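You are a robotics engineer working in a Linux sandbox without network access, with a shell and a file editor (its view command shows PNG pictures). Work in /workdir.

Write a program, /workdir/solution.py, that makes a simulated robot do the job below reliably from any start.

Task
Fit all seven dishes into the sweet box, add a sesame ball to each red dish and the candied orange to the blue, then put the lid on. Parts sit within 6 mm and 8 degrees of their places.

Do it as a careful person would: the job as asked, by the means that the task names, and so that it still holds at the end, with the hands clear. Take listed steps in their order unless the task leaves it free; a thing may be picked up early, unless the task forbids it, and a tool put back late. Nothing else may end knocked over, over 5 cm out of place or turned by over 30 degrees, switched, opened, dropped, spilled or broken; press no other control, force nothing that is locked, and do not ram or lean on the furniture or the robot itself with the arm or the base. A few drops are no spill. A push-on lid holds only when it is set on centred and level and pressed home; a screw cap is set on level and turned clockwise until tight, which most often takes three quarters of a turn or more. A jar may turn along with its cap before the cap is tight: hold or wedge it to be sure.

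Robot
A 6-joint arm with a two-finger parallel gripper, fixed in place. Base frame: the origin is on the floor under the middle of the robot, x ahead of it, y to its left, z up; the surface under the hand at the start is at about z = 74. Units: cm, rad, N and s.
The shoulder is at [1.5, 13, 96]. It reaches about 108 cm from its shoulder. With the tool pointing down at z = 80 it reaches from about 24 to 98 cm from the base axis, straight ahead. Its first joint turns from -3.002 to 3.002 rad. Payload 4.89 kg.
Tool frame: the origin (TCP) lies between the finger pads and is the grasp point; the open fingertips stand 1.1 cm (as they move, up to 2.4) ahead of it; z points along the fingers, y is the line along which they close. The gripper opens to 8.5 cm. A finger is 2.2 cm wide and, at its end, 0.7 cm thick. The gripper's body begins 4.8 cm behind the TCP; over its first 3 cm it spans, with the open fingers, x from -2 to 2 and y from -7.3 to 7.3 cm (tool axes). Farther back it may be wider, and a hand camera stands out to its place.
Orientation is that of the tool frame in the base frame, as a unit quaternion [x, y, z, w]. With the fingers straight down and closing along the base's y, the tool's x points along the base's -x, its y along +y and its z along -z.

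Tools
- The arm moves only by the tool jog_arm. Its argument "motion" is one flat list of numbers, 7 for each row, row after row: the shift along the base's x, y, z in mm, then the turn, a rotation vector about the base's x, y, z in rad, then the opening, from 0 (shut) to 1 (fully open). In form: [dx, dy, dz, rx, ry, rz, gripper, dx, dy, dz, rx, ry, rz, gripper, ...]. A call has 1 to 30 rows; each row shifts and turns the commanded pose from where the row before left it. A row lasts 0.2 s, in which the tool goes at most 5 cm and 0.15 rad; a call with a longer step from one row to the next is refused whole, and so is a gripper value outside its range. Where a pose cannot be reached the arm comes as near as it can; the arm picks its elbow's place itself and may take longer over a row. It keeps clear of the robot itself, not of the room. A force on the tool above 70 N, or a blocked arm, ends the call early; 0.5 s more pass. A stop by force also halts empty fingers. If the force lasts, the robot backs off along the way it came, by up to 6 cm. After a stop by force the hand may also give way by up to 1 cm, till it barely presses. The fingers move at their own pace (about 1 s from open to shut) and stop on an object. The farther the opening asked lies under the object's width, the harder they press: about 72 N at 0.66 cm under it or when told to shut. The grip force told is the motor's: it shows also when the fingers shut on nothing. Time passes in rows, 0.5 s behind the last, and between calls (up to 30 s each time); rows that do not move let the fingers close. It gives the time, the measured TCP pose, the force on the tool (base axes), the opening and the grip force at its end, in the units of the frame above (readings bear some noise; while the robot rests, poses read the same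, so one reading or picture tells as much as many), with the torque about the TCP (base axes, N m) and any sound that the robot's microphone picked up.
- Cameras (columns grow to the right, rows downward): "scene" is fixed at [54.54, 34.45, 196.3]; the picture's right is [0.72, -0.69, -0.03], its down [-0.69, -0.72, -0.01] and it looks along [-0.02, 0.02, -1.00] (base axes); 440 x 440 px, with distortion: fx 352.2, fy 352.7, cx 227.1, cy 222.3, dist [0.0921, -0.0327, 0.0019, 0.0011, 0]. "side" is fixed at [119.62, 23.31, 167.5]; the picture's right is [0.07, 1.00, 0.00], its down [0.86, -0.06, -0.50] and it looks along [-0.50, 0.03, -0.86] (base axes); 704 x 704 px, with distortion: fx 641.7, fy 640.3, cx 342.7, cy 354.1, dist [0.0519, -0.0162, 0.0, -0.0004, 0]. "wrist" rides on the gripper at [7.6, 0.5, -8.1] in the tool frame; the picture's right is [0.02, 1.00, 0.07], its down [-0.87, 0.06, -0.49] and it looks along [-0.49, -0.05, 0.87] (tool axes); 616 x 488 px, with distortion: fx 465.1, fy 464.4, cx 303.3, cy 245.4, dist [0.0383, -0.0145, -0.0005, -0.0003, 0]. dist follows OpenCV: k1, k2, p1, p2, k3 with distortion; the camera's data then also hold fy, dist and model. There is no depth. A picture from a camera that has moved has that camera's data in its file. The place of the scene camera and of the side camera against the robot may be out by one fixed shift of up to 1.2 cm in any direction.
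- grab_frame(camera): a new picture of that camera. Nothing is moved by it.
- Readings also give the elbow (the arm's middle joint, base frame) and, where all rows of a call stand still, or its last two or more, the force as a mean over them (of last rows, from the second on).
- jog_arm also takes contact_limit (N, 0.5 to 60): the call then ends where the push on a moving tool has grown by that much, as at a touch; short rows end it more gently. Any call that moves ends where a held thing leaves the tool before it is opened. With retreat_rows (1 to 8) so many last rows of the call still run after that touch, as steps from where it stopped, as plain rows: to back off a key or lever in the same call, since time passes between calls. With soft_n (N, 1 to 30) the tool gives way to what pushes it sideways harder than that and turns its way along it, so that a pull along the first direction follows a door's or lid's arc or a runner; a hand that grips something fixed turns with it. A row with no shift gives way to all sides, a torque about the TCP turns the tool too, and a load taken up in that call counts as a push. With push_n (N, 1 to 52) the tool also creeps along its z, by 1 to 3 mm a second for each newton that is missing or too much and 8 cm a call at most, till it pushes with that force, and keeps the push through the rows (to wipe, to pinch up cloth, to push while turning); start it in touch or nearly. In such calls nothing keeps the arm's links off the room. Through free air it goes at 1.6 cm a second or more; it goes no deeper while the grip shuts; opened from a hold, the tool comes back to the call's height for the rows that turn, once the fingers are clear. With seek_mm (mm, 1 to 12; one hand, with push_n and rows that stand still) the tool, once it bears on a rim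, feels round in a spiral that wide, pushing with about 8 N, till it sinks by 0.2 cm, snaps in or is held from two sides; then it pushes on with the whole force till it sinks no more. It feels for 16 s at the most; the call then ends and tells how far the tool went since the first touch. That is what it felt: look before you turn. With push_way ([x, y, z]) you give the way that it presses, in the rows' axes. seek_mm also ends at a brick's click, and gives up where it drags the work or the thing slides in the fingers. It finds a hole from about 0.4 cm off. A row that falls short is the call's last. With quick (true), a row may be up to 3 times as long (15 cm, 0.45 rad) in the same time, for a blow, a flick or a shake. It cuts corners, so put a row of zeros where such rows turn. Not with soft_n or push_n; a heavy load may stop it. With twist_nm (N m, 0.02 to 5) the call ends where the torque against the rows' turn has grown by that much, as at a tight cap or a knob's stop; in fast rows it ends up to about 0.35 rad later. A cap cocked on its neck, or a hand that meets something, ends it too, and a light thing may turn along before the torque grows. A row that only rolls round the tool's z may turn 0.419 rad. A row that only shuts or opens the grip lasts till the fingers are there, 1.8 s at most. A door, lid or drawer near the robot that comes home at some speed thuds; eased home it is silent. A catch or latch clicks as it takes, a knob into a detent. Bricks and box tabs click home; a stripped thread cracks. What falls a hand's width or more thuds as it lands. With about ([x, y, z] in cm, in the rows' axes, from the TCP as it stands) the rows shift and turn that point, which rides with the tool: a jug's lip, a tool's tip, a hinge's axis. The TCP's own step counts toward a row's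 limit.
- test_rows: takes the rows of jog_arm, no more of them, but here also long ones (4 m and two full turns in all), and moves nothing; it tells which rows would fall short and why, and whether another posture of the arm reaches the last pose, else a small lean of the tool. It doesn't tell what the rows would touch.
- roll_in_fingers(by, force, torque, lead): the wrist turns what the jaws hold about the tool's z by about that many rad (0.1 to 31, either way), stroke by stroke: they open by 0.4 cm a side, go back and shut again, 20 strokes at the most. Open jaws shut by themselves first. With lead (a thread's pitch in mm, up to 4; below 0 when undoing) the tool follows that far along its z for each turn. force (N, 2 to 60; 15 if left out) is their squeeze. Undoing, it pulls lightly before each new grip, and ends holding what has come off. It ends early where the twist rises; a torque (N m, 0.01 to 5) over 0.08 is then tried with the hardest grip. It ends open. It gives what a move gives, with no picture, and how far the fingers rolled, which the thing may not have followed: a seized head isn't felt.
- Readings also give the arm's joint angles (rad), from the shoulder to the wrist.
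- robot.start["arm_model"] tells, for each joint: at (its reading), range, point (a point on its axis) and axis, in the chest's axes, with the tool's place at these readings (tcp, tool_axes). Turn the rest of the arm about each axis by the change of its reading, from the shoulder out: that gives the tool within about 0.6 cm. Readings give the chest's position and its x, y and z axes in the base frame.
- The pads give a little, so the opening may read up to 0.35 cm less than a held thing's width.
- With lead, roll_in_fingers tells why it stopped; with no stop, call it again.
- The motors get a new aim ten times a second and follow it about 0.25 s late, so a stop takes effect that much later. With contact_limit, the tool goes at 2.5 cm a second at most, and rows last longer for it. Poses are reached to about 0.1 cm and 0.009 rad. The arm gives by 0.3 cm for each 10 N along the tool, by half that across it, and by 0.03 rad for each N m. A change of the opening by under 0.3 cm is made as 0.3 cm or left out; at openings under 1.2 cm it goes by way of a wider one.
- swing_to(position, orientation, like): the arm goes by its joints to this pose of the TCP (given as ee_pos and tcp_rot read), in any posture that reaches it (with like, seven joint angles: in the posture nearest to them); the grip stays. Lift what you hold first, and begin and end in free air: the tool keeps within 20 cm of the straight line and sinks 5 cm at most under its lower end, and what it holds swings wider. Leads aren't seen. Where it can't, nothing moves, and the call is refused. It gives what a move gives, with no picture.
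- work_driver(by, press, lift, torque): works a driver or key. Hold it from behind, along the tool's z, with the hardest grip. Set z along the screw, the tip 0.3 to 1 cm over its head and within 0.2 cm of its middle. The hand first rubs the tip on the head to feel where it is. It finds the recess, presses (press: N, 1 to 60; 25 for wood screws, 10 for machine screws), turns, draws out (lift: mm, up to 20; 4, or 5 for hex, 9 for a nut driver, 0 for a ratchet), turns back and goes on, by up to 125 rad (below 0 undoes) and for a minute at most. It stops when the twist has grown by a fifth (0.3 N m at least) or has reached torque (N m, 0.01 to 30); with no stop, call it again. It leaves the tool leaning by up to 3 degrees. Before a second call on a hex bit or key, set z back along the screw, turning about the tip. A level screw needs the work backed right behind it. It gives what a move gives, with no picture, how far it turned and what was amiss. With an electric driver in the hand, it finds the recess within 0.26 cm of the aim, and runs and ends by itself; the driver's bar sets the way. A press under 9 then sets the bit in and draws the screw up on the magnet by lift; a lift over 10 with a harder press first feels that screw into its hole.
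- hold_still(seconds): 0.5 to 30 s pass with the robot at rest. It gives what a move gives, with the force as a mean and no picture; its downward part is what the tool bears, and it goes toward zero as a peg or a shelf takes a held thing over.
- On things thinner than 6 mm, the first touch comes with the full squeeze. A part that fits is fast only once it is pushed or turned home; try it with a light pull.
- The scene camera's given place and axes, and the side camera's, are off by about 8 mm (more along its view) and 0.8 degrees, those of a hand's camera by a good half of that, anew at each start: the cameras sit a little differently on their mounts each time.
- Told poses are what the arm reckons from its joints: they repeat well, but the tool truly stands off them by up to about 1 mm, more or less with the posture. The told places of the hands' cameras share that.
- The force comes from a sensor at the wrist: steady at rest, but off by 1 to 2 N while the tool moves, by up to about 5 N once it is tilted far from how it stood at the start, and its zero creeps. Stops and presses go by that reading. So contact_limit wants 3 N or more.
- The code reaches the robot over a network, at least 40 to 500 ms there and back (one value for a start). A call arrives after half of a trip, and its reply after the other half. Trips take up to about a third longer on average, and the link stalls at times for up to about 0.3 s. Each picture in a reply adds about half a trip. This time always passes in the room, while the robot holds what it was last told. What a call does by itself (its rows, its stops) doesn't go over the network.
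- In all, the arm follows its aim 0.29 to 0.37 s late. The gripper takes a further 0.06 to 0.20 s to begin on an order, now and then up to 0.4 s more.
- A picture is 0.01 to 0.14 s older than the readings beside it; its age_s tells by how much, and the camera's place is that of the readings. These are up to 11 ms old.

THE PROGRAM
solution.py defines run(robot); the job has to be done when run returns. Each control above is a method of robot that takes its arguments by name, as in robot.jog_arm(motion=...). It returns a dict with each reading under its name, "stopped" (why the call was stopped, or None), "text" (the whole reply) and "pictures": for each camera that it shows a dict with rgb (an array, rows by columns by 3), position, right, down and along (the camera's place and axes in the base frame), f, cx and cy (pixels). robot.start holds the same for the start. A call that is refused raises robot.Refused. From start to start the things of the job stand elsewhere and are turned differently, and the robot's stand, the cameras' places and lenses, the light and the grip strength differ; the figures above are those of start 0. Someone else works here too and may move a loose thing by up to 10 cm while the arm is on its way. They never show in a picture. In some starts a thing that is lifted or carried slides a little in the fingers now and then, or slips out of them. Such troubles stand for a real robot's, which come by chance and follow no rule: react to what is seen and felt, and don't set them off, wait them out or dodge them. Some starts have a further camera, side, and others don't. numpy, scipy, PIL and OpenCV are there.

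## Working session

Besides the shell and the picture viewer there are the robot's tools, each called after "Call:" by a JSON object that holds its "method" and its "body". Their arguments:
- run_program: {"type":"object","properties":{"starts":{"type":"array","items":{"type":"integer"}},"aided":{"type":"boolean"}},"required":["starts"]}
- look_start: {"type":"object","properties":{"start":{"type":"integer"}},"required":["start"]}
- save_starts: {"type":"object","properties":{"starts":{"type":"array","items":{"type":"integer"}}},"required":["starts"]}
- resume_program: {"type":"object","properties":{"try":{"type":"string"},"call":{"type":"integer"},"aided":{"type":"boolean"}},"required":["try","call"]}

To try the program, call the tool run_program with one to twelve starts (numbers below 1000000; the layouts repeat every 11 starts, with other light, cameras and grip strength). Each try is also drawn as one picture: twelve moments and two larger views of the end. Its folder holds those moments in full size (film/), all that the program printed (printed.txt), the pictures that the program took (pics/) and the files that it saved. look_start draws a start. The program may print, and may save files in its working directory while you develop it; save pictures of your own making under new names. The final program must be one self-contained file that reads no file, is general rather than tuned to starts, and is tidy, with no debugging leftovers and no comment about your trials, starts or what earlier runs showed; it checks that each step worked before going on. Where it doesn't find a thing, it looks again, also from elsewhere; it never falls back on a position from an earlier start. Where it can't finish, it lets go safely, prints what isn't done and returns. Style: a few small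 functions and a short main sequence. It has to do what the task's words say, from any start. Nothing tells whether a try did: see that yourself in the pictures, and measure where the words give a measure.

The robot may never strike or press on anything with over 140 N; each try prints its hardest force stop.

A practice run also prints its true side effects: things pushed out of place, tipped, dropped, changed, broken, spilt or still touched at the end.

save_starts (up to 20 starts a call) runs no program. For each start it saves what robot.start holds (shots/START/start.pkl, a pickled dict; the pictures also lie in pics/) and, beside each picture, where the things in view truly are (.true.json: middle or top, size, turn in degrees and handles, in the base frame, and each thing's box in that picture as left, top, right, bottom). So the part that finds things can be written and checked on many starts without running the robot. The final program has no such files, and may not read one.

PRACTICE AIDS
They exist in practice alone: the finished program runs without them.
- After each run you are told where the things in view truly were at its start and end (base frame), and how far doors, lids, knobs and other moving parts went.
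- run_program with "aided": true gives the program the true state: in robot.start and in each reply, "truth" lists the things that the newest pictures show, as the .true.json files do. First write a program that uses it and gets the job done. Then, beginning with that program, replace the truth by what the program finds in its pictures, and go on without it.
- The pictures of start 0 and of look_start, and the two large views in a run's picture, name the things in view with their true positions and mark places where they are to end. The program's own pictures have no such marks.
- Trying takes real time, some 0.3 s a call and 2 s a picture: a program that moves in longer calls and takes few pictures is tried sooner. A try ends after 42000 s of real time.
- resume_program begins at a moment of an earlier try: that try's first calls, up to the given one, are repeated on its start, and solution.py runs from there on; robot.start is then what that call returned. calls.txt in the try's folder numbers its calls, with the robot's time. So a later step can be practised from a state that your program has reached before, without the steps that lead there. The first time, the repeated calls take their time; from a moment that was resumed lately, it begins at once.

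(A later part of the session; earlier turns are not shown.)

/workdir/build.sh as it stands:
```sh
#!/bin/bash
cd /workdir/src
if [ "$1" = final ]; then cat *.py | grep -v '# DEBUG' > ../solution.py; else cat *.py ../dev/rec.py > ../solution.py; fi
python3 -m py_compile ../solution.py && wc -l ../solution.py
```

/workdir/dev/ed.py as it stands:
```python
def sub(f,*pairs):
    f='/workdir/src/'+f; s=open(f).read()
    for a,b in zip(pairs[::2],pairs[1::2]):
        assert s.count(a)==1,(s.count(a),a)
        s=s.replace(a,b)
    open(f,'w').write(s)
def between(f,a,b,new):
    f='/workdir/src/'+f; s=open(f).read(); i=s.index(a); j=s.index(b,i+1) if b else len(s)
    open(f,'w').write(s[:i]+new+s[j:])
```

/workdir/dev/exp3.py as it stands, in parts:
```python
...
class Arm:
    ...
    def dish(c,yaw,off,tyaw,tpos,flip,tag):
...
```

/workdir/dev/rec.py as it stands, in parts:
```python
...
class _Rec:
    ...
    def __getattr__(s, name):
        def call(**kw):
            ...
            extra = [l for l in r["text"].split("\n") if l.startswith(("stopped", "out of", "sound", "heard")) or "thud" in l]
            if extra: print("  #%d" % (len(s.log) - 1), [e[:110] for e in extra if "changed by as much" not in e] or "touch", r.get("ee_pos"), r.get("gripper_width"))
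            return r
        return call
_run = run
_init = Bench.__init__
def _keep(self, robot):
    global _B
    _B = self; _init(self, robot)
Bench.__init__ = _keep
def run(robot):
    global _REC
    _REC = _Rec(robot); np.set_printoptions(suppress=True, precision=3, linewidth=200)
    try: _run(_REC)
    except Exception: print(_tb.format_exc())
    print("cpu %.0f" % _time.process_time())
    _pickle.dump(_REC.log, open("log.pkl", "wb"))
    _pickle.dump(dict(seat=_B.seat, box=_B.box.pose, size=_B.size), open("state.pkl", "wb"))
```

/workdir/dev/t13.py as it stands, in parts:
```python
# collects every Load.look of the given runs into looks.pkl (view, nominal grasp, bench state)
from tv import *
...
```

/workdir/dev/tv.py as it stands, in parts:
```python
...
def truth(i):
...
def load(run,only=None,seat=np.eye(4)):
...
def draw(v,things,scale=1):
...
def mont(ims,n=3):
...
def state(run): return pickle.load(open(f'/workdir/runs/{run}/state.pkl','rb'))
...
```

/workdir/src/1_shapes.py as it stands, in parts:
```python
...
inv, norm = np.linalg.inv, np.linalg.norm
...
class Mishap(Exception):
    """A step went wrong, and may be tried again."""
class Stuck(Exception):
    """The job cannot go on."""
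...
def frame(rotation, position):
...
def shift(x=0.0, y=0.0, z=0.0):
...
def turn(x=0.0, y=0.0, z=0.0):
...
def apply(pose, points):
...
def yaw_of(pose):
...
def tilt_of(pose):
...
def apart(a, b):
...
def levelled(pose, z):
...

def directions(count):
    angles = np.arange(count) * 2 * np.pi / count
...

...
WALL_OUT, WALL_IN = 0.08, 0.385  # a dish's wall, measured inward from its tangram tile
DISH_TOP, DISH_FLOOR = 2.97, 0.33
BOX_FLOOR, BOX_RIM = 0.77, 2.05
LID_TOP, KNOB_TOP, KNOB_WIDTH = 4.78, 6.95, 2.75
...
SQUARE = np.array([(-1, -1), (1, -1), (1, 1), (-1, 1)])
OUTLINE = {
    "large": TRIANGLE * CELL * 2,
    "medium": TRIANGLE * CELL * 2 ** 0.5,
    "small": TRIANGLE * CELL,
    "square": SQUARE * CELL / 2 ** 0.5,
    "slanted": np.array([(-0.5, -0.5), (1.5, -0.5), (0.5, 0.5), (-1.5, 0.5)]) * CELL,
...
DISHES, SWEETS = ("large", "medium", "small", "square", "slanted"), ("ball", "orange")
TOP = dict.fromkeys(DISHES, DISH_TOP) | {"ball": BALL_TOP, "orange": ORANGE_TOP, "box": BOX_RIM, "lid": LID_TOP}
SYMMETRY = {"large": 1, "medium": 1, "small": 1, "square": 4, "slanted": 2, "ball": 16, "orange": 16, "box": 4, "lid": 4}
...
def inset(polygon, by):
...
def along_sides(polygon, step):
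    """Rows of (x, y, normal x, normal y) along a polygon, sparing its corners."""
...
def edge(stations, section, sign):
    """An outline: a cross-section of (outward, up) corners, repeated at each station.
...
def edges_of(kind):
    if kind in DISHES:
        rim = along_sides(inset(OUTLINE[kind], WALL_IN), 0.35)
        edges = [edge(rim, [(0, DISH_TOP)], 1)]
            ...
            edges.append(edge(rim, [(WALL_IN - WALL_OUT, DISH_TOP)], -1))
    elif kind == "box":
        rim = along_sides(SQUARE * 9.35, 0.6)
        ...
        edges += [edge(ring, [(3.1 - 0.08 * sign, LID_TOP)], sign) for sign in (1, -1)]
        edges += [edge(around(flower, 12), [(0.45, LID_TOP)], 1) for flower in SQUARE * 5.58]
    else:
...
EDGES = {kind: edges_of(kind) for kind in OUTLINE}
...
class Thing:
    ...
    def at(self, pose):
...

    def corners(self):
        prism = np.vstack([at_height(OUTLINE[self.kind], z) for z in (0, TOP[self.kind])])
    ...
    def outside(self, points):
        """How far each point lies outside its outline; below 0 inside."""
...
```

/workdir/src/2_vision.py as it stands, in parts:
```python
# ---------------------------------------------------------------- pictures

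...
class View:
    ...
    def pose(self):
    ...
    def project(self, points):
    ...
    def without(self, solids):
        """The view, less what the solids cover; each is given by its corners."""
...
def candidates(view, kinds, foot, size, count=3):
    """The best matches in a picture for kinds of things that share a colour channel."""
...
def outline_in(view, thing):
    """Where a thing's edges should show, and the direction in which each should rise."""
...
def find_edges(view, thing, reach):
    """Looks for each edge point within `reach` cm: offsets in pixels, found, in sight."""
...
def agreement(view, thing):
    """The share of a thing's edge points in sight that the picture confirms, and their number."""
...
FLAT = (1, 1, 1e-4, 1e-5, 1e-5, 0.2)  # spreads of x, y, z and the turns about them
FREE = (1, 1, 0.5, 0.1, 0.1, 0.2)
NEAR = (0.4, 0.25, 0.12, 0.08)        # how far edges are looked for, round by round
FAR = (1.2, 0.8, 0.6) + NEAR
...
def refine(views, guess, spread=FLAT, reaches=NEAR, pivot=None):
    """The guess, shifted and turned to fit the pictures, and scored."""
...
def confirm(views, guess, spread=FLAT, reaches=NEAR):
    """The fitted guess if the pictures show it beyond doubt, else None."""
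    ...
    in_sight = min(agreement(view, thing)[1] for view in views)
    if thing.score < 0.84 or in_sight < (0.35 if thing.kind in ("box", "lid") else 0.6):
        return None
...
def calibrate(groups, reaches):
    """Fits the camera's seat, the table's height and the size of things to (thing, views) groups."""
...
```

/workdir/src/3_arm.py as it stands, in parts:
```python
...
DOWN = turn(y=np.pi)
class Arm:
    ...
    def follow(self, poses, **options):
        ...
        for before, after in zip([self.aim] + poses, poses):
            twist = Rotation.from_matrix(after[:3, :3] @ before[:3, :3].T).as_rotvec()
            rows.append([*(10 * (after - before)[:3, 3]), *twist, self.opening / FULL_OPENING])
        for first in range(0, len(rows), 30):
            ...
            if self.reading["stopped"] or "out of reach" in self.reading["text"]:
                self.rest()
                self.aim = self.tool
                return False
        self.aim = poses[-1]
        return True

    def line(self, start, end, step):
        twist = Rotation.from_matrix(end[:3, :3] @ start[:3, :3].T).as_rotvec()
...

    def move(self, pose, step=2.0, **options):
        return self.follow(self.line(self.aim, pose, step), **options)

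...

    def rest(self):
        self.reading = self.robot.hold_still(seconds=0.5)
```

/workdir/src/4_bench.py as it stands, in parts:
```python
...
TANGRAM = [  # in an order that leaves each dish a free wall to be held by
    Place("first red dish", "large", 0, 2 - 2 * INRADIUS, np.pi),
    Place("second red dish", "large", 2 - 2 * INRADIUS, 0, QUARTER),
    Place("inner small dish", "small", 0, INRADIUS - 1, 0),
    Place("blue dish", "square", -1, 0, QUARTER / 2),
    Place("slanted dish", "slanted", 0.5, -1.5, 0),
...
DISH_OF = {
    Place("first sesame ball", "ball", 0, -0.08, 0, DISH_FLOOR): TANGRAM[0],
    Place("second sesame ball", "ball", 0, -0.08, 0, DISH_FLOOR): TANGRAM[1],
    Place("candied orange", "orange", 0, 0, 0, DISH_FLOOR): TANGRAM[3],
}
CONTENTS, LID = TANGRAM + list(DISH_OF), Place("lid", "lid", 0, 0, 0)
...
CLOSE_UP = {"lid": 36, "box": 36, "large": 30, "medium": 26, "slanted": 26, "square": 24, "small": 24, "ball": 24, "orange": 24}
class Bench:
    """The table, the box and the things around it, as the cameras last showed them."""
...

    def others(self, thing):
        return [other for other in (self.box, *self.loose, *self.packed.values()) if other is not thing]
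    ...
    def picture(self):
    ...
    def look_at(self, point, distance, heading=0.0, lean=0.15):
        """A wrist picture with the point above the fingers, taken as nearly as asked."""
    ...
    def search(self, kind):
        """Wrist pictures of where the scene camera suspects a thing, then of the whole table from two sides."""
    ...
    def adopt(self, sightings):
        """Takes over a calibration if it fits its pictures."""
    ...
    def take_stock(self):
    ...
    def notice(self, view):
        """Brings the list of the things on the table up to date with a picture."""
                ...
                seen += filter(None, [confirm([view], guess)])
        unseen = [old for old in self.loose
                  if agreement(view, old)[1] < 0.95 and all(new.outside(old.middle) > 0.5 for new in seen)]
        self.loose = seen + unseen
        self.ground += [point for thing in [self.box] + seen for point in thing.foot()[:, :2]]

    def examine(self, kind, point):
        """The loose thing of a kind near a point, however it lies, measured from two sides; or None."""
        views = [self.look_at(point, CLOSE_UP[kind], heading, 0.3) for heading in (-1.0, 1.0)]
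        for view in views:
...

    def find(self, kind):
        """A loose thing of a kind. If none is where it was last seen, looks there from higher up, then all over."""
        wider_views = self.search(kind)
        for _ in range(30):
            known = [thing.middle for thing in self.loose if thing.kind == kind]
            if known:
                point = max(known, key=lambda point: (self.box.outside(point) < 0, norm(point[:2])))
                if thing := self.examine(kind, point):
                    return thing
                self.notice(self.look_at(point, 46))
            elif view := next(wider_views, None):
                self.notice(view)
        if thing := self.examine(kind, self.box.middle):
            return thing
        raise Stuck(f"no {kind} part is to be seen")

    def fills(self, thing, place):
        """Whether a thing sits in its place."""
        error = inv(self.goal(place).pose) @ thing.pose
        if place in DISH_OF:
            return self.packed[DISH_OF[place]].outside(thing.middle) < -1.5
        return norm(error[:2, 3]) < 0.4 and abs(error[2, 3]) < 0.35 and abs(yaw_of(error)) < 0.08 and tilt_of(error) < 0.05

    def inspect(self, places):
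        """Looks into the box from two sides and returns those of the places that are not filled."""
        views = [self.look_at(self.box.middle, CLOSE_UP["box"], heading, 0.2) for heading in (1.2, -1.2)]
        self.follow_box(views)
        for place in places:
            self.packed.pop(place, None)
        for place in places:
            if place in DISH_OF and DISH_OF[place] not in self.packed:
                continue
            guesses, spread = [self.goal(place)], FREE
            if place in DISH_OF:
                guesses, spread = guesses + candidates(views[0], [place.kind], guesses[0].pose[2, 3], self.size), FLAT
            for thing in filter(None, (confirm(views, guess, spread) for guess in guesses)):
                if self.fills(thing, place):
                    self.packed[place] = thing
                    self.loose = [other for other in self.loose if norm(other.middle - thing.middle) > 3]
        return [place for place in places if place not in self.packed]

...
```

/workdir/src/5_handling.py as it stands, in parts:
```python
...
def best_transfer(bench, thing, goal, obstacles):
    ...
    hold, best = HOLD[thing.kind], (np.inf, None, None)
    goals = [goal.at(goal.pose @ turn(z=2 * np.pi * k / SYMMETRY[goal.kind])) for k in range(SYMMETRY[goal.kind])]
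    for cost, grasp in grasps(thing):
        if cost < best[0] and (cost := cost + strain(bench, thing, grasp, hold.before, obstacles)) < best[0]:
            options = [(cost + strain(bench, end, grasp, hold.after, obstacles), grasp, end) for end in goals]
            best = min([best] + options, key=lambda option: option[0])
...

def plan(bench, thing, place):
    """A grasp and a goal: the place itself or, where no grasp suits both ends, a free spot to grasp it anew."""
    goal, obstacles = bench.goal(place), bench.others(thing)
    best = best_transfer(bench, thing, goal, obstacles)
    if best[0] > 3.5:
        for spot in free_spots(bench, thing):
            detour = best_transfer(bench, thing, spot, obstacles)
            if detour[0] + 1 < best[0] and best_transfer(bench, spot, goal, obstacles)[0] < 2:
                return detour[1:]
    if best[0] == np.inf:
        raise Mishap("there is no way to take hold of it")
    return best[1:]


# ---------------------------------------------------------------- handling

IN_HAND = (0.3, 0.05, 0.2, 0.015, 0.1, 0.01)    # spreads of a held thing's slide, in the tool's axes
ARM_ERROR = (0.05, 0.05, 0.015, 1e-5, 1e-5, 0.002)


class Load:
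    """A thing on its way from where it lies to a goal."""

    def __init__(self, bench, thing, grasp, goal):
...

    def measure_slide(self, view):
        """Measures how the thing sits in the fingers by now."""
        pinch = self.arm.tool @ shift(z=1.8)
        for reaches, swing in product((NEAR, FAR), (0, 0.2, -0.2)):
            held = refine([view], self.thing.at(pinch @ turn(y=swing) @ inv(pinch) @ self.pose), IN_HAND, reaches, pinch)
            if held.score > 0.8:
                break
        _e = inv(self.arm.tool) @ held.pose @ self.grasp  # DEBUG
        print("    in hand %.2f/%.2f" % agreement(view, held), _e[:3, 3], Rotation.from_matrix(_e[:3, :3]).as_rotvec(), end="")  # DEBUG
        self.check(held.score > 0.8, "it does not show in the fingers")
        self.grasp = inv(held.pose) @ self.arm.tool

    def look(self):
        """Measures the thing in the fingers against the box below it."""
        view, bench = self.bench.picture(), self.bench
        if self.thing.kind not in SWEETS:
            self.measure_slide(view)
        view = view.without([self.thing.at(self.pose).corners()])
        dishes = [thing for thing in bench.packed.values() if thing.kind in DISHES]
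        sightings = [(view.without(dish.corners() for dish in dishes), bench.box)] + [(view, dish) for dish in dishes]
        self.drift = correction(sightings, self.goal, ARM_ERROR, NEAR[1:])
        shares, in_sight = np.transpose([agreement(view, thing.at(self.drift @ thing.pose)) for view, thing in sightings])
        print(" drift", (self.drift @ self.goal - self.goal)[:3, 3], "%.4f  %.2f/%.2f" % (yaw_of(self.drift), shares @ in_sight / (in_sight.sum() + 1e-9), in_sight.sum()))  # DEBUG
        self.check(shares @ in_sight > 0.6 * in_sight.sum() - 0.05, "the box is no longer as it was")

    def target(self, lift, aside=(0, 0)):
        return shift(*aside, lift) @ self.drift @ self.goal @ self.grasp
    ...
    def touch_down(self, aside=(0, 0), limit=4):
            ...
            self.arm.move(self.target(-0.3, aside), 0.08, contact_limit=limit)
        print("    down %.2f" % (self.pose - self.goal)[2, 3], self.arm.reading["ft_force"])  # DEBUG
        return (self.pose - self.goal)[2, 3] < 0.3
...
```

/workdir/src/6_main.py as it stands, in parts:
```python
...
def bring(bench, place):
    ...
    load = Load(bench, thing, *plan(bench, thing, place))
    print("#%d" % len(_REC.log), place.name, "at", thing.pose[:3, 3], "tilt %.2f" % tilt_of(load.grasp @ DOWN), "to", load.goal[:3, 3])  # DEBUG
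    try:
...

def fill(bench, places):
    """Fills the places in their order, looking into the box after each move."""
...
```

View /workdir/dev/a.png

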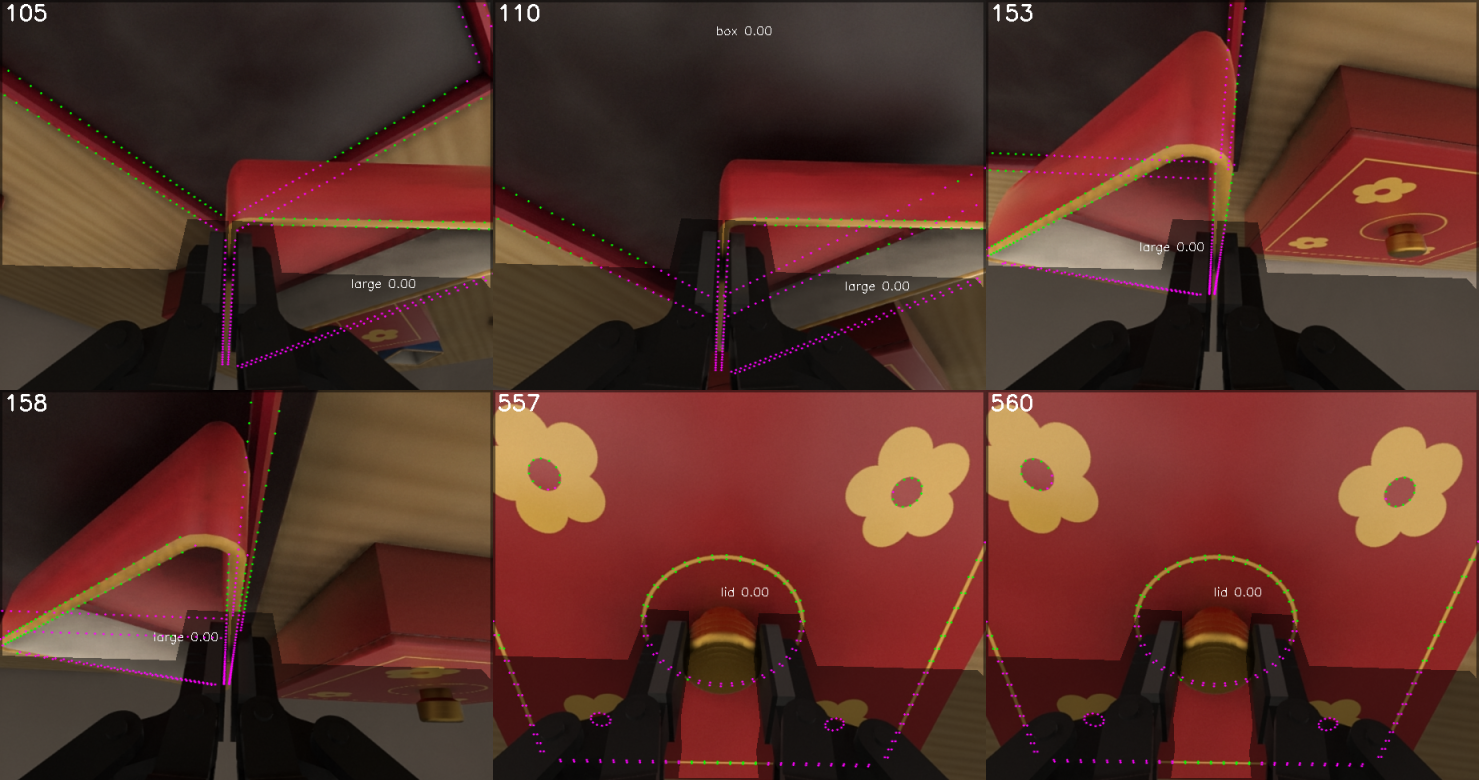

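```bash
cd /workdir/dev; python3 - <<'E'
from ed import *
between('2_vision.py','    spans = [((-1.2','\n\nclass View','''    pad = list(product((-1.2, 1.2), (half - 0.05, half + 1.45), (tip - 3.8, tip + 0.1)))
    knuckle = [*product((-1.5, 1.5), (half - 0.05, half + 1.9), [tip - 3.6]), *product((-2, 2), (half / 2, half / 2 + 5.2), [-4.8])]
    return [np.array(block) * (1, side, 1) for block in (pad, knuckle) for side in (1, -1)]
''')
E
cat > t15.py <<'E'
from tv import *
ims=[]
for r,ns in (('012_start106',(104,402,556,93)),('012_start101',(252,259,320,82))):
    log,V=load(r,only={n+k for n in ns for k in (0,)}|set(range(76,78)),seat=state(r)['seat'])
    for v in V: v.rgb=255*(v.rgb/255)**.6; ims.append(draw(v,[],.55))
mont(ims[:8],4)
log=pickle.load(open('../runs/012_start111/log.pkl','rb'))
for i in range(503,509): print(i,log[i][0],log[i][2].get('ee_pos'),log[i][2].get('ft_force'),log[i][2]['text'][:60].replace('\n',' '))
L=pickle.load(open('looks.pkl','rb'))
for l in L[::2]:
    if l['kind']=='lid':
        t=Thing('lid',l['tool']@inv(l['g']),l['box'].size); v=l['v']; o,f,s=find_edges(v,t,.15); c,nn=EDGES['lid']; P=c[:,0]
        k=np.array([((v.project(apply(t.pose,(p+.01*n)*t.size))-v.project(apply(t.pose,p*t.size)))@a)/.01 for p,n,a in zip(P,nn,outline_in(v,t)[1])]); d=o/k; out=[]
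        for j in range(4):
            sl=slice(len(P)-48+12*j,len(P)-36+12*j)
            if f[sl].sum()>8: out.append((SQUARE[j],np.linalg.lstsq(np.c_[nn[sl,:2],np.ones(12)][f[sl]],d[sl][f[sl]],rcond=None)[0]))
        n=len(P)-128
        print(l['run'],out,'ring',d[n:n+40][f[n:n+40]].mean().round(3),d[n+40:n+80][f[n+40:n+80]].mean().round(3),'line',d[:n//2][f[:n//2]].mean().round(3),d[n//2:n][f[n//2:n]].mean().round(3))
E
python3 t15.py
```

```text
503 grab_frame None None taken
504 jog_arm [50.99, 33.24, 85.9] [0.4, 0.1, -2.9] time: 945.6 ee_pos: [50.99, 33.24, 85.9] tcp_rot: [-0.111, 0
505 jog_arm [50.99, 33.25, 84.19] [0.1, 0.2, -2.2] time: 947.5 ee_pos: [50.99, 33.25, 84.19] tcp_rot: [-0.11, 0
506 jog_arm [50.96, 33.26, 83.69] [0.7, 0.4, -2.0] time: 949.8 ee_pos: [50.96, 33.26, 83.69] tcp_rot: [-0.11, 0
507 jog_arm [50.92, 33.24, 83.6] [0.7, 0.1, -0.7] time: 951.8 ee_pos: [50.92, 33.24, 83.6] tcp_rot: [-0.11, 0.
508 jog_arm [50.94, 33.25, 86.08] [0.4, 0.1, -1.6] time: 953.7 ee_pos: [50.94, 33.25, 86.08] tcp_rot: [-0.11, 0
012_start106 [(array([-1, -1]), array([ 0.019, -0.002,  0.02 ])), (array([-1,  1]), array([-0.008, -0.022,  0.02 ]))] ring 0.004 0.002 line -0.004 -0.003
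012_start111 [(array([-1, -1]), array([0.012, 0.014, 0.022])), (array([-1,  1]), array([ 0.007, -0.011,  0.022]))] ring 0.008 -0.01 line 0.003 0.01
012_start111 [(array([-1, -1]), array([0.005, 0.019, 0.023])), (array([-1,  1]), array([ 0.017, -0.005,  0.021]))] ring 0.006 -0.0 line 0.004 0.007
012_start111 [(array([-1, -1]), array([0.013, 0.015, 0.022])), (array([-1,  1]), array([ 0.001, -0.021,  0.021]))] ring 0.013 -0.005 line 0.003 0.008
```

View /workdir/dev/a.png

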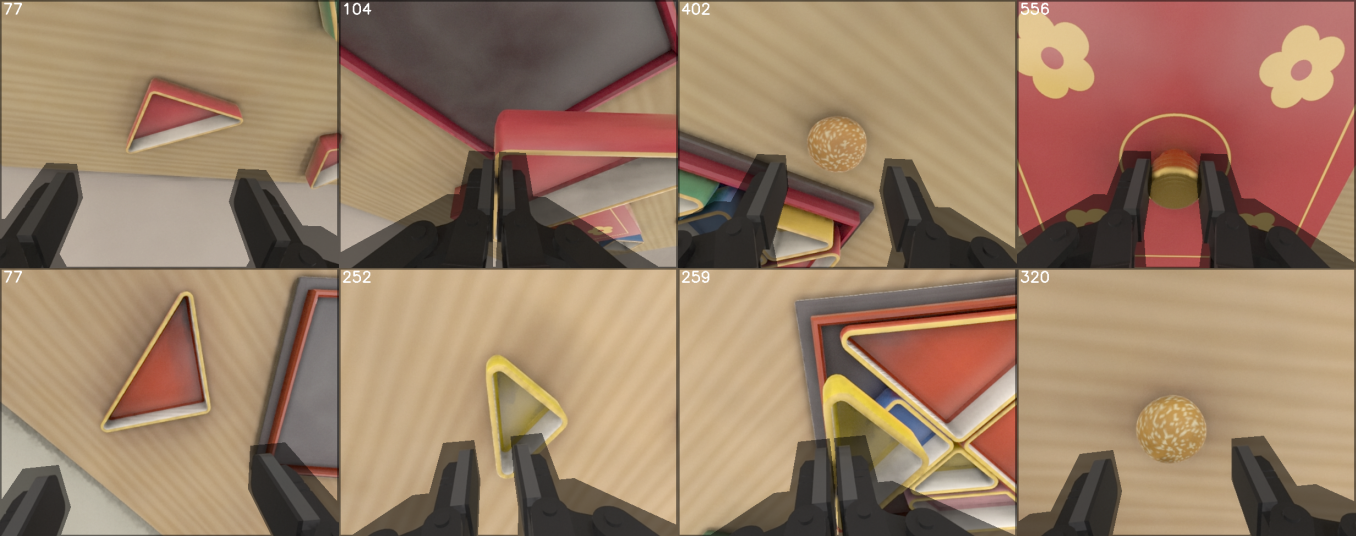

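```bash
cd /workdir/dev; python3 - <<'E'
from tv import *
for r,rg in (('012_start111',range(491,509)),('012_start101',range(296,304))):
    log=pickle.load(open(f'../runs/{r}/log.pkl','rb'))
    for i in rg:
        n,k,x=log[i]
        if n!='grab_frame': print(i,n[:3],np.reshape(k['motion'],(-1,7))[:,:3].sum(0)/10 if 'motion' in k else '',k.get('contact_limit'),x['ee_pos'],x['ft_force'],x['stopped'])
E
```

```text
491 jog [ -0.483   3.534 -16.766] None [47.49, 69.2, 86.92] [0.2, 0.3, -0.4] None
492 hol  None [47.5, 69.2, 86.94] [0.1, 0.2, -0.5] None
494 jog [-0.023  0.033 -0.977] None [47.51, 69.2, 85.92] [0.7, 0.1, -0.6] None
495 jog [ 0.  0. -3.] 5 [47.51, 69.2, 82.93] [0.7, 0.3, -0.8] None
496 jog [0. 0. 0.] None [47.49, 69.21, 82.95] [0.4, 0.6, -0.8] None
497 hol  None [47.5, 69.2, 82.95] [0.3, 0.4, -1.2] None
498 jog [  3.421 -35.947   8.436] None [50.96, 33.3, 91.35] [0.3, 0.6, -3.4] None
499 hol  None [50.96, 33.3, 91.38] [0.6, 0.5, -3.5] None
501 jog [ 0.027 -0.029 -2.676] None [50.94, 33.24, 88.67] [0.5, 0.5, -3.1] None
502 hol  None [50.97, 33.25, 88.68] [0.4, 0.0, -3.1] None
504 jog [-0.006  0.002 -2.8  ] 5 [50.99, 33.24, 85.9] [0.4, 0.1, -2.9] None
505 jog [ 0.    0.   -1.76] 10 [50.99, 33.25, 84.19] [0.1, 0.2, -2.2] None
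506 jog [ 0.    0.   -0.55] 10 [50.96, 33.26, 83.69] [0.7, 0.4, -2.0] None
507 jog [0. 0. 0.] None [50.92, 33.24, 83.6] [0.7, 0.1, -0.7] None
508 jog [0.  0.  2.5] None [50.94, 33.25, 86.08] [0.4, 0.1, -1.6] None
296 jog [ 0.    0.   -2.81] 5 [70.4, 38.5, 81.48] [-0.1, 0.1, -0.3] None
297 jog [-0.23   0.554 -0.1  ] 8 [70.2, 39.02, 81.36] [0.1, -0.3, -0.7] None
298 hol  None [70.2, 39.02, 81.36] [0.0, -0.4, -0.7] None
300 jog [ 0.006  0.006 -0.356] 8 [70.21, 39.02, 81.04] [0.1, -0.4, -0.3] None
301 jog [ 0.    0.   -1.28] 4 [70.18, 39.06, 79.74] [-0.4, 0.0, -0.4] None
302 jog [ 0.    0.   -0.55] 4 [70.23, 39.03, 79.27] [0.7, -0.8, 1.9] None
303 jog [0. 0. 0.] None [70.23, 39.02, 79.16] [-0.4, -0.4, 0.1] None
```

```bash
cd /workdir/dev; python3 - <<'E'
from tv import *
for r in ('012_start111','012_start106'):
    log=pickle.load(open(f'../runs/{r}/log.pkl','rb'))
    P=lambda x: frame(Rotation.from_quat(x['tcp_rot']).as_matrix(),x['ee_pos'])
    aim=P(log[0][2]); pend=False; out=[]
    for i,(n,k,x) in enumerate(log[:260]):
        if n=='jog_arm':
            for row in np.reshape(k['motion'],(-1,7)): aim=frame((turn(*row[3:6])@aim)[:3,:3],aim[:3,3]+row[:3]/10)
            if x['stopped'] or 'out of reach' in x['text']: pend=True; out.append('\nSTOP')
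        if n=='hold_still':
            if pend: aim=P(x); pend=False
            elif i>55: out.append('%d:%s/%s'%(i,','.join('%d'%round(q) for q in (P(x)-aim)[:3,3]*100),','.join('%d'%round(q) for q in 1000*Rotation.from_matrix((P(x)@inv(aim))[:3,:3]).as_rotvec())))
    print(' '.join(out),'\n')
print([x['text'][:330] for n,k,x in log if x.get('stopped')][0])
E
```

```text
58:0,-3,-6/1,-2,5 61:3,3,-8/1,-3,0 64:2,0,-11/-1,-1,3 67:-2,-3,-12/-1,4,4 70:-7,-4,-8/-3,-1,-1 73:-6,0,-17/-1,0,2 76:-2,-6,-22/1,4,-1 79:3,-2,-25/0,2,1 84:0,-6,-16/2,0,1 87:1,-8,-23/2,-4,2 92:4,-8,-18/2,0,4 
STOP 102:5,2,8/3,-3,2 105:4,0,8/-6,1,7 108:-1,-3,3/-5,1,3 111:8,-3,0/3,-3,5 114:3,-1,1/-4,-1,5 119:5,4,3/-2,1,4 121:9,0,1/-6,4,5 126:7,-2,-3/-3,-2,2 
STOP 136:-3,6,0/-2,3,-6 139:2,4,6/0,3,-4 142:-3,1,3/2,0,-6 145:-2,5,5/-2,-3,-10 148:-1,4,4/-1,4,-3 153:1,1,7/-1,4,-3 156:4,2,4/-4,-1,0 161:-3,7,0/0,-5,-5 
STOP 172:2,-1,11/-1,-2,2 175:4,-2,16/-3,-2,5 178:0,0,15/1,0,0 181:1,1,16/5,2,1 184:3,3,22/0,2,1 189:6,3,22/2,2,1 191:-1,2,18/4,2,4 196:4,-2,18/-4,-1,6 
STOP 206:2,3,-1/0,-3,5 209:5,4,-1/-3,4,4 212:-5,3,-6/-3,5,4 215:0,2,-4/0,1,-1 218:-1,1,-8/2,3,3 223:-2,2,-12/2,3,6 226:2,5,-15/-6,0,2 231:3,1,-13/-8,0,3 
STOP 241:-2,-3,-4/3,0,5 244:-5,0,-3/-1,-3,5 247:2,1,-4/-6,3,5 250:0,0,0/4,-3,3 253:1,1,-4/1,2,5 258:-2,6,-1/1,2,6 

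58:1,-12,1/2,2,-2 61:8,-9,6/0,0,5 64:2,-9,5/-2,2,-2 67:2,-12,8/2,2,5 70:2,-9,5/-1,0,-1 73:2,-10,13/4,3,2 76:1,-7,17/-4,0,-2 79:3,-10,14/0,1,4 84:5,-10,9/-2,0,-3 87:7,-14,12/0,1,-1 90:4,-11,3/-1,1,1 93:0,-12,7/-3,0,2 96:5,-12,9/-4,-3,0 101:0,-15,8/0,-1,1 103:2,-18,3/1,-2,-2 108:6,-18,7/4,-1,5 
STOP 114:-9,-1,-9/-6,-4,-3 
STOP 120:-1,4,-6/0,3,-2 
STOP 
STOP 
STOP 132:1,3,-1/-2,-4,-2 135:7,4,7/-2,5,-2 138:8,2,7/1,0,1 141:3,5,1/-3,-1,-2 144:5,4,0/-4,1,-3 149:9,5,1/-7,-1,0 151:6,2,-3/0,1,-2 156:10,5,-1/-1,1,-4 
STOP 166:-6,2,2/7,-2,-4 169:0,1,0/-5,-1,3 172:-8,0,2/-6,-2,-4 175:3,1,3/-5,-9,-1 178:4,-2,1/0,-6,-3 183:3,-3,-2/4,-5,-3 185:1,-2,0/-4,1,-3 190:8,-3,2/-6,-7,0 
STOP 200:-2,4,-3/-3,0,0 203:1,3,0/7,0,-1 206:-5,3,2/5,1,-1 209:3,2,2/-4,5,-3 212:-3,0,-2/4,5,-1 217:-1,-2,-2/6,4,-1 219:-4,-4,1/1,4,-1 224:-1,-1,-2/0,6,-1 
STOP 234:2,2,-1/-4,-1,-5 237:3,-1,-3/-3,3,-2 240:4,-3,-5/-2,3,-1 243:6,1,-4/0,-6,-9 246:2,-4,-3/0,0,-2 251:9,-1,1/-2,-1,-4 254:2,-2,-8/3,-1,0 259:-1,6,-7/-3,-4,1 

time: 186.2
ee_pos: [78.68, 17.35, 80.32]
tcp_rot: [-0.538, 0.837, 0.064, 0.08]
ft_force: [-0.7, 0.4, -0.4]
ft_torque: [-0.09, -0.11, -0.01]
gripper_width: 0.35
gripper_force: 78.7
joint angles: [-0.01, 0.766, 0.0, 1.442, 2.272, 1.377, -1.147]
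elbow: [35.49, 0.4, 126.6]
joints allow a turn about the tool's z of: [4.189, -1.92]
c
```

```bash
cd /workdir/dev; cat > t14.py <<'E'
from tv import *
L=pickle.load(open('looks.pkl','rb')); R=[]
for l in L:
    if l['kind']=='lid': continue
    v=l['v']; v.rgb=v.rgb.astype(np.float32); h=Thing(l['kind'],l['tool']@inv(l['g']),l['box'].size); v=v.without([h.corners()])
    D=[t for t in l['packed'].values() if t.kind in DISHES]; vb=v.without(d.corners() for d in D)
    S=[(vb,l['box'])]+[(v,d) for d in D]; a,b=np.transpose([agreement(w,t.at(l['drift']@t.pose)) for w,t in S])
    if b.sum()>.15: R.append((a@b/b.sum(),draw(vb,[l['box'].at(l['drift']@l['box'].pose)],.7)))
R.sort(key=lambda r:r[0]); print([round(r[0],2) for r in R[:6]]); mont([r[1] for r in R[:6]])
E
python3 t14.py
```

```text
[np.float64(0.49), np.float64(0.52), np.float64(0.58), np.float64(0.59), np.float64(0.61), np.float64(0.63)]
```

View /workdir/dev/a.png

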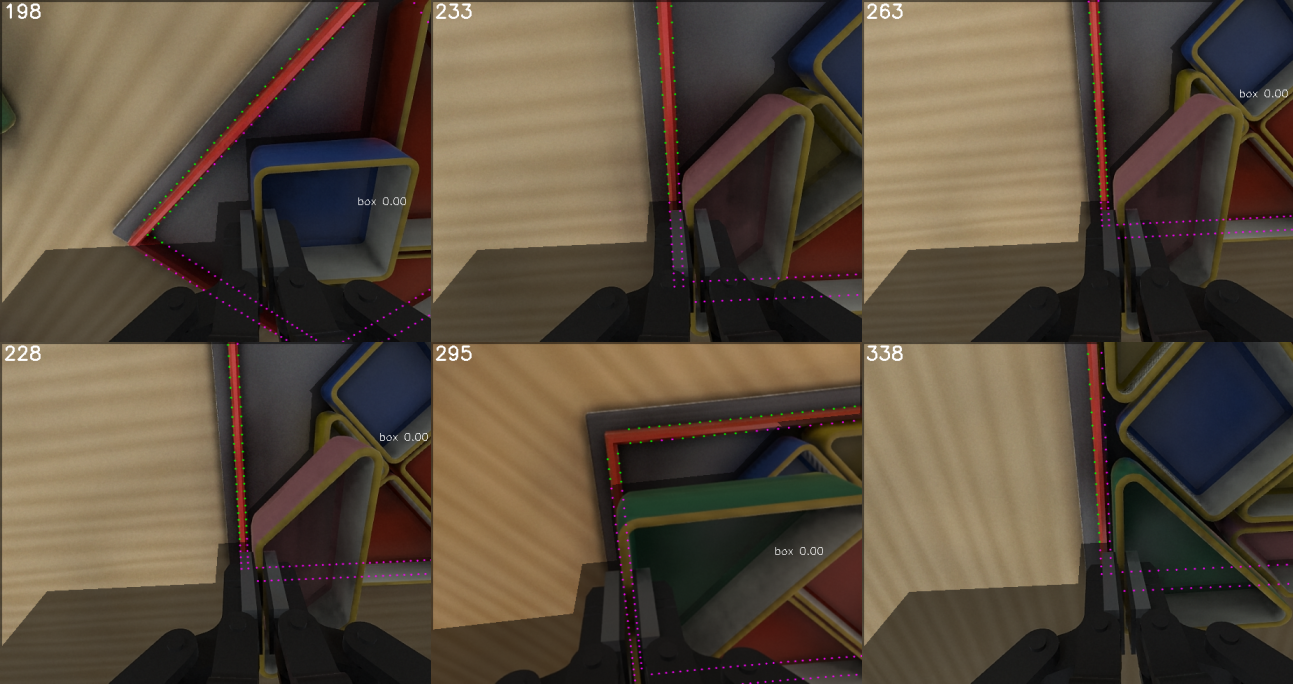

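```bash
cd /workdir/dev; python3 - <<'E'
from ed import *
between('1_shapes.py','        rim = along_sides(inset(OUTLINE[kind], WALL_IN)','    elif kind == "box"','''        edges = [edge(along_sides(inset(OUTLINE[kind], WALL_IN), 0.3), [(0, DISH_TOP)], 1)]
''')
sub('1_shapes.py','BOX_FLOOR, BOX_RIM = 0.77, 2.05','BOX_FLOOR, BOX_RIM = 0.72, 2.05','[(0.45, LID_TOP)], 1) for flower in SQUARE * 5.58]','[(0.47, LID_TOP)], 1) for flower in SQUARE * 5.565]')
sub('3_arm.py','''                self.rest()
                self.aim = self.tool
''','''                self.aim = self.tool
                self.rest()
''','''    def rest(self):
        self.reading = self.robot.hold_still(seconds=0.5)
''','''    def rest(self):
        """Lets the arm settle, and draws the reckoned aim toward the measured pose."""
        self.reading = self.robot.hold_still(seconds=0.5)
        self.aim = blend(self.aim, self.tool, 0.7)
''')
between('3_arm.py','    def line(','    def move(','')
import re
s=open('../src/3_arm.py').read().replace('self.line(','line(').replace('''            twist = Rotation.from_matrix(after[:3, :3] @ before[:3, :3].T).as_rotvec()
            rows.append([*(10 * (after - before)[:3, 3]), *twist,''','''            rows.append([*(10 * (after - before)[:3, 3]), *twist(before, after),'''); open('../src/3_arm.py','w').write(s)
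sub('1_shapes.py','def directions(','''def twist(start, end):
    return Rotation.from_matrix(end[:3, :3] @ start[:3, :3].T).as_rotvec()


def blend(start, end, share):
    return frame((turn(*twist(start, end) * share) @ start)[:3, :3], (start + (end - start) * share)[:3, 3])


def line(start, end, step):
    count = int(max(norm((end - start)[:3, 3]) / step, norm(twist(start, end)) / 0.12)) + 1
    return [blend(start, end, (k + 1) / count) for k in range(count)]


def directions(''')
sub('2_vision.py','thing.score < 0.84','thing.score < 0.82')
between('4_bench.py','        unseen = [old','        self.ground +=','''        unseen = [old for old in self.loose if all(new.outside(old.middle) > 0.5 for new in seen)]
        wanted, self.loose = Counter(place.kind for place in self.missing()), []
        for thing in seen + sorted(unseen, key=lambda old: agreement(view, old)[1]):
            if wanted[thing.kind] > 0:
                wanted[thing.kind] -= 1
                self.loose.append(thing)
''')
sub('4_bench.py','def examine(self, kind, point):','def examine(self, kind, point, heading):','heading, 0.3) for heading in (-1.0, 1.0)]','heading + side, 0.3) for side in (-1, 1)]',
'    def others(self','''    def missing(self):
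        return [place for place in CONTENTS + [LID] if place not in self.packed]

    def others(self''')
between('4_bench.py','    def find(self',None,'''    def find(self, kind):
        """A loose thing of a kind. If none is where it was last seen, looks there from higher up, then all over."""
        wider_views = self.search(kind)
        for heading in (0, 1.5, -1.5) * 10:
            known = [thing.middle for thing in self.loose if thing.kind == kind]
            if not known and (view := next(wider_views, None)):
                self.notice(view)
                continue
            point = max(known, key=lambda point: (self.box.outside(point) < 0, norm(point[:2])), default=self.box.middle)
            if thing := self.examine(kind, point, heading):
                return thing
            self.notice(self.look_at(point, 46, heading))
        raise Stuck(f"no {kind} part is to be seen")

    def filling(self, place, views):
        """The thing that the pictures show sitting in a place, or None."""
        goal = self.goal(place)
        guesses = chain([goal], (guess for view in views for guess in candidates(view, [goal.kind], goal.pose[2, 3], goal.size)))
        for thing in filter(None, (confirm(views, guess, SEATED, NEAR[1:]) for guess in guesses)):
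            if place in DISH_OF and self.packed[DISH_OF[place]].outside(thing.middle) < -1.5:
                return thing
            thing = thing.turned_like(goal.pose)
            if norm(thing.middle - goal.middle) < 0.45 and norm(twist(goal.pose, thing.pose)) < 0.09:
                return thing
        return None

    def inspect(self):
        """Looks at the box from two sides to see which places are filled."""
        views = [self.look_at(self.box.middle, CLOSE_UP["box"], heading, 0.27) for heading in (1.2, -1.2)]
        covered = any(thing.kind == "lid" and apart(thing.pose, self.box.pose) < 20 * self.size for thing in self.loose)
        if not covered:
            self.follow_box(views)
        for place in [LID] if covered else CONTENTS:
            self.packed.pop(place, None)
            if (place not in DISH_OF or DISH_OF[place] in self.packed) and (thing := self.filling(place, views)):
                self.packed[place] = thing
                self.loose = [other for other in self.loose if other.kind != thing.kind or apart(other.pose, thing.pose) > 3]

    def follow_box(self, views):
        """Measures anew where the box stands, in case it was moved."""
        for guess in chain([self.box], (candidates(view, ["box"], self.table, self.size, 1)[0] for view in views)):
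            guess = guess.turned_like(self.box.pose)
            contents = [apply(guess.pose @ inv(self.box.pose), self.goal(place).corners()) for place in TANGRAM]
            if box := confirm([view.without(contents) for view in views], guess):
                _d("    box", box.pose[:2, 3], np.ravel([agreement(view.without(contents), box) for view in views]))  # DEBUG
                self.box = box.at(levelled(box.pose, self.table))
                return


''')
sub('1_shapes.py','    def corners(self):','''    def twins(self):
        """The thing in each of the turns in which it looks the same."""
        count = SYMMETRY[self.kind]
        return [self.at(self.pose @ turn(z=2 * np.pi * k / count)) for k in range(count)]

    def turned_like(self, pose):
        return min(self.twins(), key=lambda twin: norm(twist(pose, twin.pose)))

    def corners(self):''')
sub('2_vision.py','FREE = (','SEATED = (1, 1, 0.01, 1e-4, 1e-4, 0.2)\nFREE = (','(0.35 if thing.kind in','(0.2 if thing.kind in')
sub('5_handling.py','''    goals = [goal.at(goal.pose @ turn(z=2 * np.pi * k / SYMMETRY[goal.kind])) for k in range(SYMMETRY[goal.kind])]
''','','for end in goals]','for end in goal.twins()]')
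between('5_handling.py','def plan(','# ------------------------------------------------------------','''def plan(bench, thing, place):
    """A grasp and a goal: the place itself or, where no upright grasp suits both ends, a spot to grasp it anew."""
    def is_direct(cost, grasp, _):
        return cost < np.inf and (thing.kind in ("ball", "lid") or tilt_of(grasp @ DOWN) < 0.2)

    goal, obstacles = bench.goal(place), bench.others(thing)
    best = best_transfer(bench, thing, goal, obstacles)
    if not is_direct(*best):
        for spot in free_spots(bench, thing):
            detour = best_transfer(bench, thing, spot, obstacles)
            if detour[0] < best[0] + 0.5 and is_direct(*best_transfer(bench, spot, goal, obstacles)):
                return detour[1:]
    if best[0] == np.inf:
        raise Mishap("there is no way to take hold of it")
    return best[1:]


''')
between('5_handling.py','IN_HAND =','\n\nclass Load','''FIRM = (0.02, 0.02, 0.01, 0.001, 0.001, 0.002)  # spreads of a held thing's pose, in the tool's axes
SLID = (0.3, 0.03, 0.2, 0.005, 0.05, 0.005)
ARM_ERROR = (0.04, 0.04, 0.005, 1e-5, 1e-5, 0.001)
''')
between('5_handling.py','    def measure_slide','    def target(','''    def measure_slide(self, view):
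        """Measures how the thing sits in the fingers by now, trying the smaller slides first."""
        pinch, fits = self.arm.tool @ shift(z=1.8), []
        for spread, reaches, swing in ((FIRM, NEAR, 0), (SLID, NEAR, 0), (SLID, FAR, 0), (SLID, FAR, 0.2), (SLID, FAR, -0.2)):
            fits.append(refine([view], self.thing.at(pinch @ turn(y=swing) @ inv(pinch) @ self.pose), spread, reaches, pinch))
        held = next(fit for fit in fits if fit.score >= max(fit.score for fit in fits) - 0.07)
        _e = inv(pinch) @ held.pose @ inv(self.pose) @ pinch  # DEBUG
        _d("    in hand", fits.index(held), np.array([f.score for f in fits[:3]]), "%.2f" % agreement(view, held)[1], _e[:3, 3], twist(np.eye(4), _e), _err(held))  # DEBUG
        self.check(held.score > 0.7, "it does not show in the fingers")
        self.grasp = inv(held.pose) @ self.arm.tool

    def look(self):
        """Measures the thing in the fingers against the box or dish that is to take it."""
        view, bench = self.bench.picture(), self.bench
        if self.thing.kind not in SWEETS:
            self.measure_slide(view)
        packed = list(bench.packed.values())
        taker = next((dish for dish in packed if dish.outside(self.goal[:3, 3]) < 0), bench.box)
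        view = view.without(thing.corners() for thing in [self.thing.at(self.pose)] + packed * (taker is bench.box))
        seen = refine([view], taker, ARM_ERROR, NEAR[1:], self.goal)
        self.drift = seen.pose @ inv(taker.pose)
        _d("    drift", (self.drift @ self.goal - self.goal)[:3, 3], "%.4f  %.2f/%.2f" % (yaw_of(self.drift), *agreement(view, seen)))  # DEBUG
        self.check(seen.score > 0.35 or agreement(view, seen)[1] < 0.12, "the box is no longer as it was")

''')
s=open('../src/5_handling.py').read().replace('print("    ','_d("    '); open('../src/5_handling.py','w').write(s)
between('6_main.py','def fill(',None,'''def pack(bench):
    """Fills the places in their order, looking at the box after each move."""
    attempts = Counter()
    while bench.missing():
        place = bench.missing()[0]
        attempts[place] += 1
        if attempts[place] > ATTEMPTS:
            raise Stuck(f"the {place.name} cannot be put in its place")
        try:
            bring(bench, place)
        except (Mishap, bench.robot.Refused) as trouble:
            print(f"{place.name}: {trouble}")
        _before = set(bench.packed)  # DEBUG
        bench.inspect()
        if _before - set(bench.packed): print("UNPACKED", [p.name for p in _before - set(bench.packed)])  # DEBUG
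        if place in bench.packed: _e = inv(bench.goal(place).pose) @ bench.packed[place].pose; _d("    placed", _e[:3, 3], "%.3f" % yaw_of(_e))  # DEBUG


def run(robot):
    bench = Bench(robot)
    try:
        bench.take_stock()
        _d("table %.2f size %.3f" % (bench.table, bench.size), len(bench.loose))  # DEBUG
        pack(bench)
        print("The box is packed and closed.")
    except (Stuck, robot.Refused) as trouble:
        print(f"Stopped, as {trouble}. Not done: {', '.join(place.name for place in bench.missing())}.")
''')
sub('6_main.py','print("#%d" % len(_REC.log), place.name,','_d(place.name,')
s=open('rec.py').read()
s=s.replace('if extra: print("  #%d" % (len(s.log) - 1), [e[:110]','if extra: (_d if "changed by as much" in extra[0] and len(extra) == 1 else print)("  ", [e[:70]')
s=s.replace('_run = run\n','''_run = run
import builtins as _bi
def _d(*a): _bi.print("#%d" % (len(_REC.log) - 1), *a, file=open("debug.txt", "a"))
def print(*a): _d(*a); _bi.print("#%d" % (len(_REC.log) - 1), *a)
def _err(t):
    T = [x for x in _REC.log[-1][2].get("truth") or [] if t.kind in x["name"]]
    if not T: return ""
    c = t.middle
    if len(OUTLINE[t.kind]) == 3: c = apply(t.pose, (0, T[0]["size"][1] / 2 + (WALL_OUT + OUTLINE[t.kind][0, 1]) * t.size, TOP[t.kind] / 2 * t.size))
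    x = min(T, key=lambda x: norm(c - x["centre"]))
    return "ERR %s tilt %.0f/%s" % ((c - x["centre"]).round(2), np.degrees(tilt_of(t.pose)), x.get("tilt"))
''').replace('    print("cpu %.0f" % _time.process_time())\n','')
open('rec.py','w').write(s)
open('tv.py','a').write("\ndef _d(*a): print(*a)\ndef _err(t): return ''\n")
E
cat > t16.py <<'E'
from tv import *
class FR:
    def __init__(s,st): s.start=st
    def grab_frame(s,camera): return s.start
for i in [6,7,8,9,11,21]:
    log,V=load(f'010_start{i}'); T,z,s=truth(i); b=Bench(FR(log[0][2]))
    g=max((candidates(V[0],['box'],74,1.05*q,1)[0] for q in np.arange(.86,1.17,.02)),key=lambda t:t.score)
    ok=b.adopt(calibrate([(g,V[:6])],(2,)+FAR)); o='%d true %.2f %.3f box(%.2f) %.2f %.3f'%(i,z,s,g.score,b.table,b.size); bad=[]
    for v in V: v.seat=b.seat
    for v in V:
        b.notice(v); bad+=[(v.n,t.kind,round(t.score,2)) for t in b.loose if min(apart(t.pose,x.pose) for x in T if x.kind==t.kind)>.7]
    d=min([t for t in b.loose if t.kind in ("large","medium","square","slanted")],key=lambda t:norm(V[15].project(t.pose[:3,3])-(308,200)))
    b.adopt(calibrate([(b.box,V[:6]),(d,V[15:20])],NEAR)); print(o,'both %.2f %.3f'%(b.table,b.size),len(b.loose),bad)
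E
python3 t16.py; python3 t7.py | cut -c1-250 | grep STAGE; ../build.sh
```

```text
6 true 73.40 1.065 box(0.83) 73.41 1.066 both 73.38 1.067 11 [(30, 'square', np.float64(0.88)), (33, 'square', np.float64(0.88)), (36, 'square', np.float64(0.88)), (39, 'square', np.float64(0.88)), (42, 'square', np.float64(0.88)), (45, 'square', np.float64(0.88))]
7 true 74.00 1.079 box(0.81) 74.00 1.081 both 73.99 1.079 11 [(6, 'small', np.float64(0.85)), (9, 'small', np.float64(0.85)), (15, 'medium', np.float64(0.95)), (18, 'medium', np.float64(0.95))]
8 true 74.50 1.088 box(0.81) 74.56 1.085 both 74.48 1.087 11 []
9 true 73.00 1.032 box(0.81) 73.04 1.038 both 72.99 1.042 10 [(15, 'medium', np.float64(0.82)), (18, 'medium', np.float64(0.82)), (30, 'square', np.float64(0.9))]
11 true 74.00 1.003 box(0.81) 74.07 1.002 both 74.02 1.007 11 [(15, 'small', np.float64(0.9))]
21 true 74.40 1.122 box(0.81) 74.50 1.125 both 74.46 1.126 11 [(12, 'small', np.float64(1.0)), (15, 'small', np.float64(1.0)), (18, 'small', np.float64(1.0)), (21, 'medium', np.float64(1.0)), (21, 'small', np.float64(1.0))]
3 STAGE-lar 0.45(2.3) lar 0.00(0.3) lar 0.00(0.5) sma 0.00(0.3) squ 0.00(0.3) sla 0.00(0.7) sma 0.00(0.6) STAGE-med 0.45(2.8) med 0.00(0.7) bal 0.00(0.4) bal 0.00(0.5) ora 0.00(2.6) lid 0.00(0.0) 6s
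6 STAGE-lar 0.30(1.6) lar 0.00(0.4) lar 0.00(0.4) sma 0.00(0.3) squ 0.00(0.3) sla 0.00(0.6) sma 0.00(0.6) med 0.00(0.5) bal 0.00(0.4) bal 0.00(0.4) ora 0.00(1.9) lid 0.00(0.0) 6s
7 STAGE-lar 0.60(3.1) STAGE-lar 0.60(2.9) lar 0.00(0.3) lar 0.00(0.3) sma 0.00(0.3) squ 0.00(0.3) sla 0.00(0.5) sma 0.00(0.7) med 0.00(0.6) bal 0.00(0.4) bal 0.00(0.5) ora 0.00(1.9) lid 0.00(0.0) 6s
10 STAGE-lar 0.30(1.5) STAGE-lar 0.45(2.2) lar 0.00(0.3) lar 0.00(0.3) sma 0.00(0.3) squ 0.00(0.3) sla 0.00(0.4) sma 0.00(0.6) med 0.00(0.6) bal 0.15(1.0) bal 0.00(0.4) ora 0.00(1.9) lid 0.00(0.0) 6s
1119 ../solution.py
```

```bash
cd /workdir/dev; python3 - <<'E'
from ed import *
sub('2_vision.py','''(0.2 if thing.kind in ("box", "lid") else 0.6)''','''{"box": 0.2, "lid": 0.3, "large": 0.7}.get(thing.kind, 0.9)''','thing.score < 0.82','thing.score < 0.84')
E
python3 t16.py; ../build.sh
```

```text
6 true 73.40 1.065 box(0.83) 73.41 1.066 both 73.38 1.067 11 []
7 true 74.00 1.079 box(0.81) 74.00 1.081 both 73.99 1.079 11 []
8 true 74.50 1.088 box(0.81) 74.56 1.085 both 74.48 1.086 11 []
9 true 73.00 1.032 box(0.81) 73.04 1.038 both 72.99 1.042 11 [(30, 'square', np.float64(0.9))]
11 true 74.00 1.003 box(0.81) 74.07 1.002 both 74.02 1.007 10 []
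21 true 74.40 1.122 box(0.81) 74.50 1.125 both 74.46 1.126 11 []
1119 ../solution.py
```

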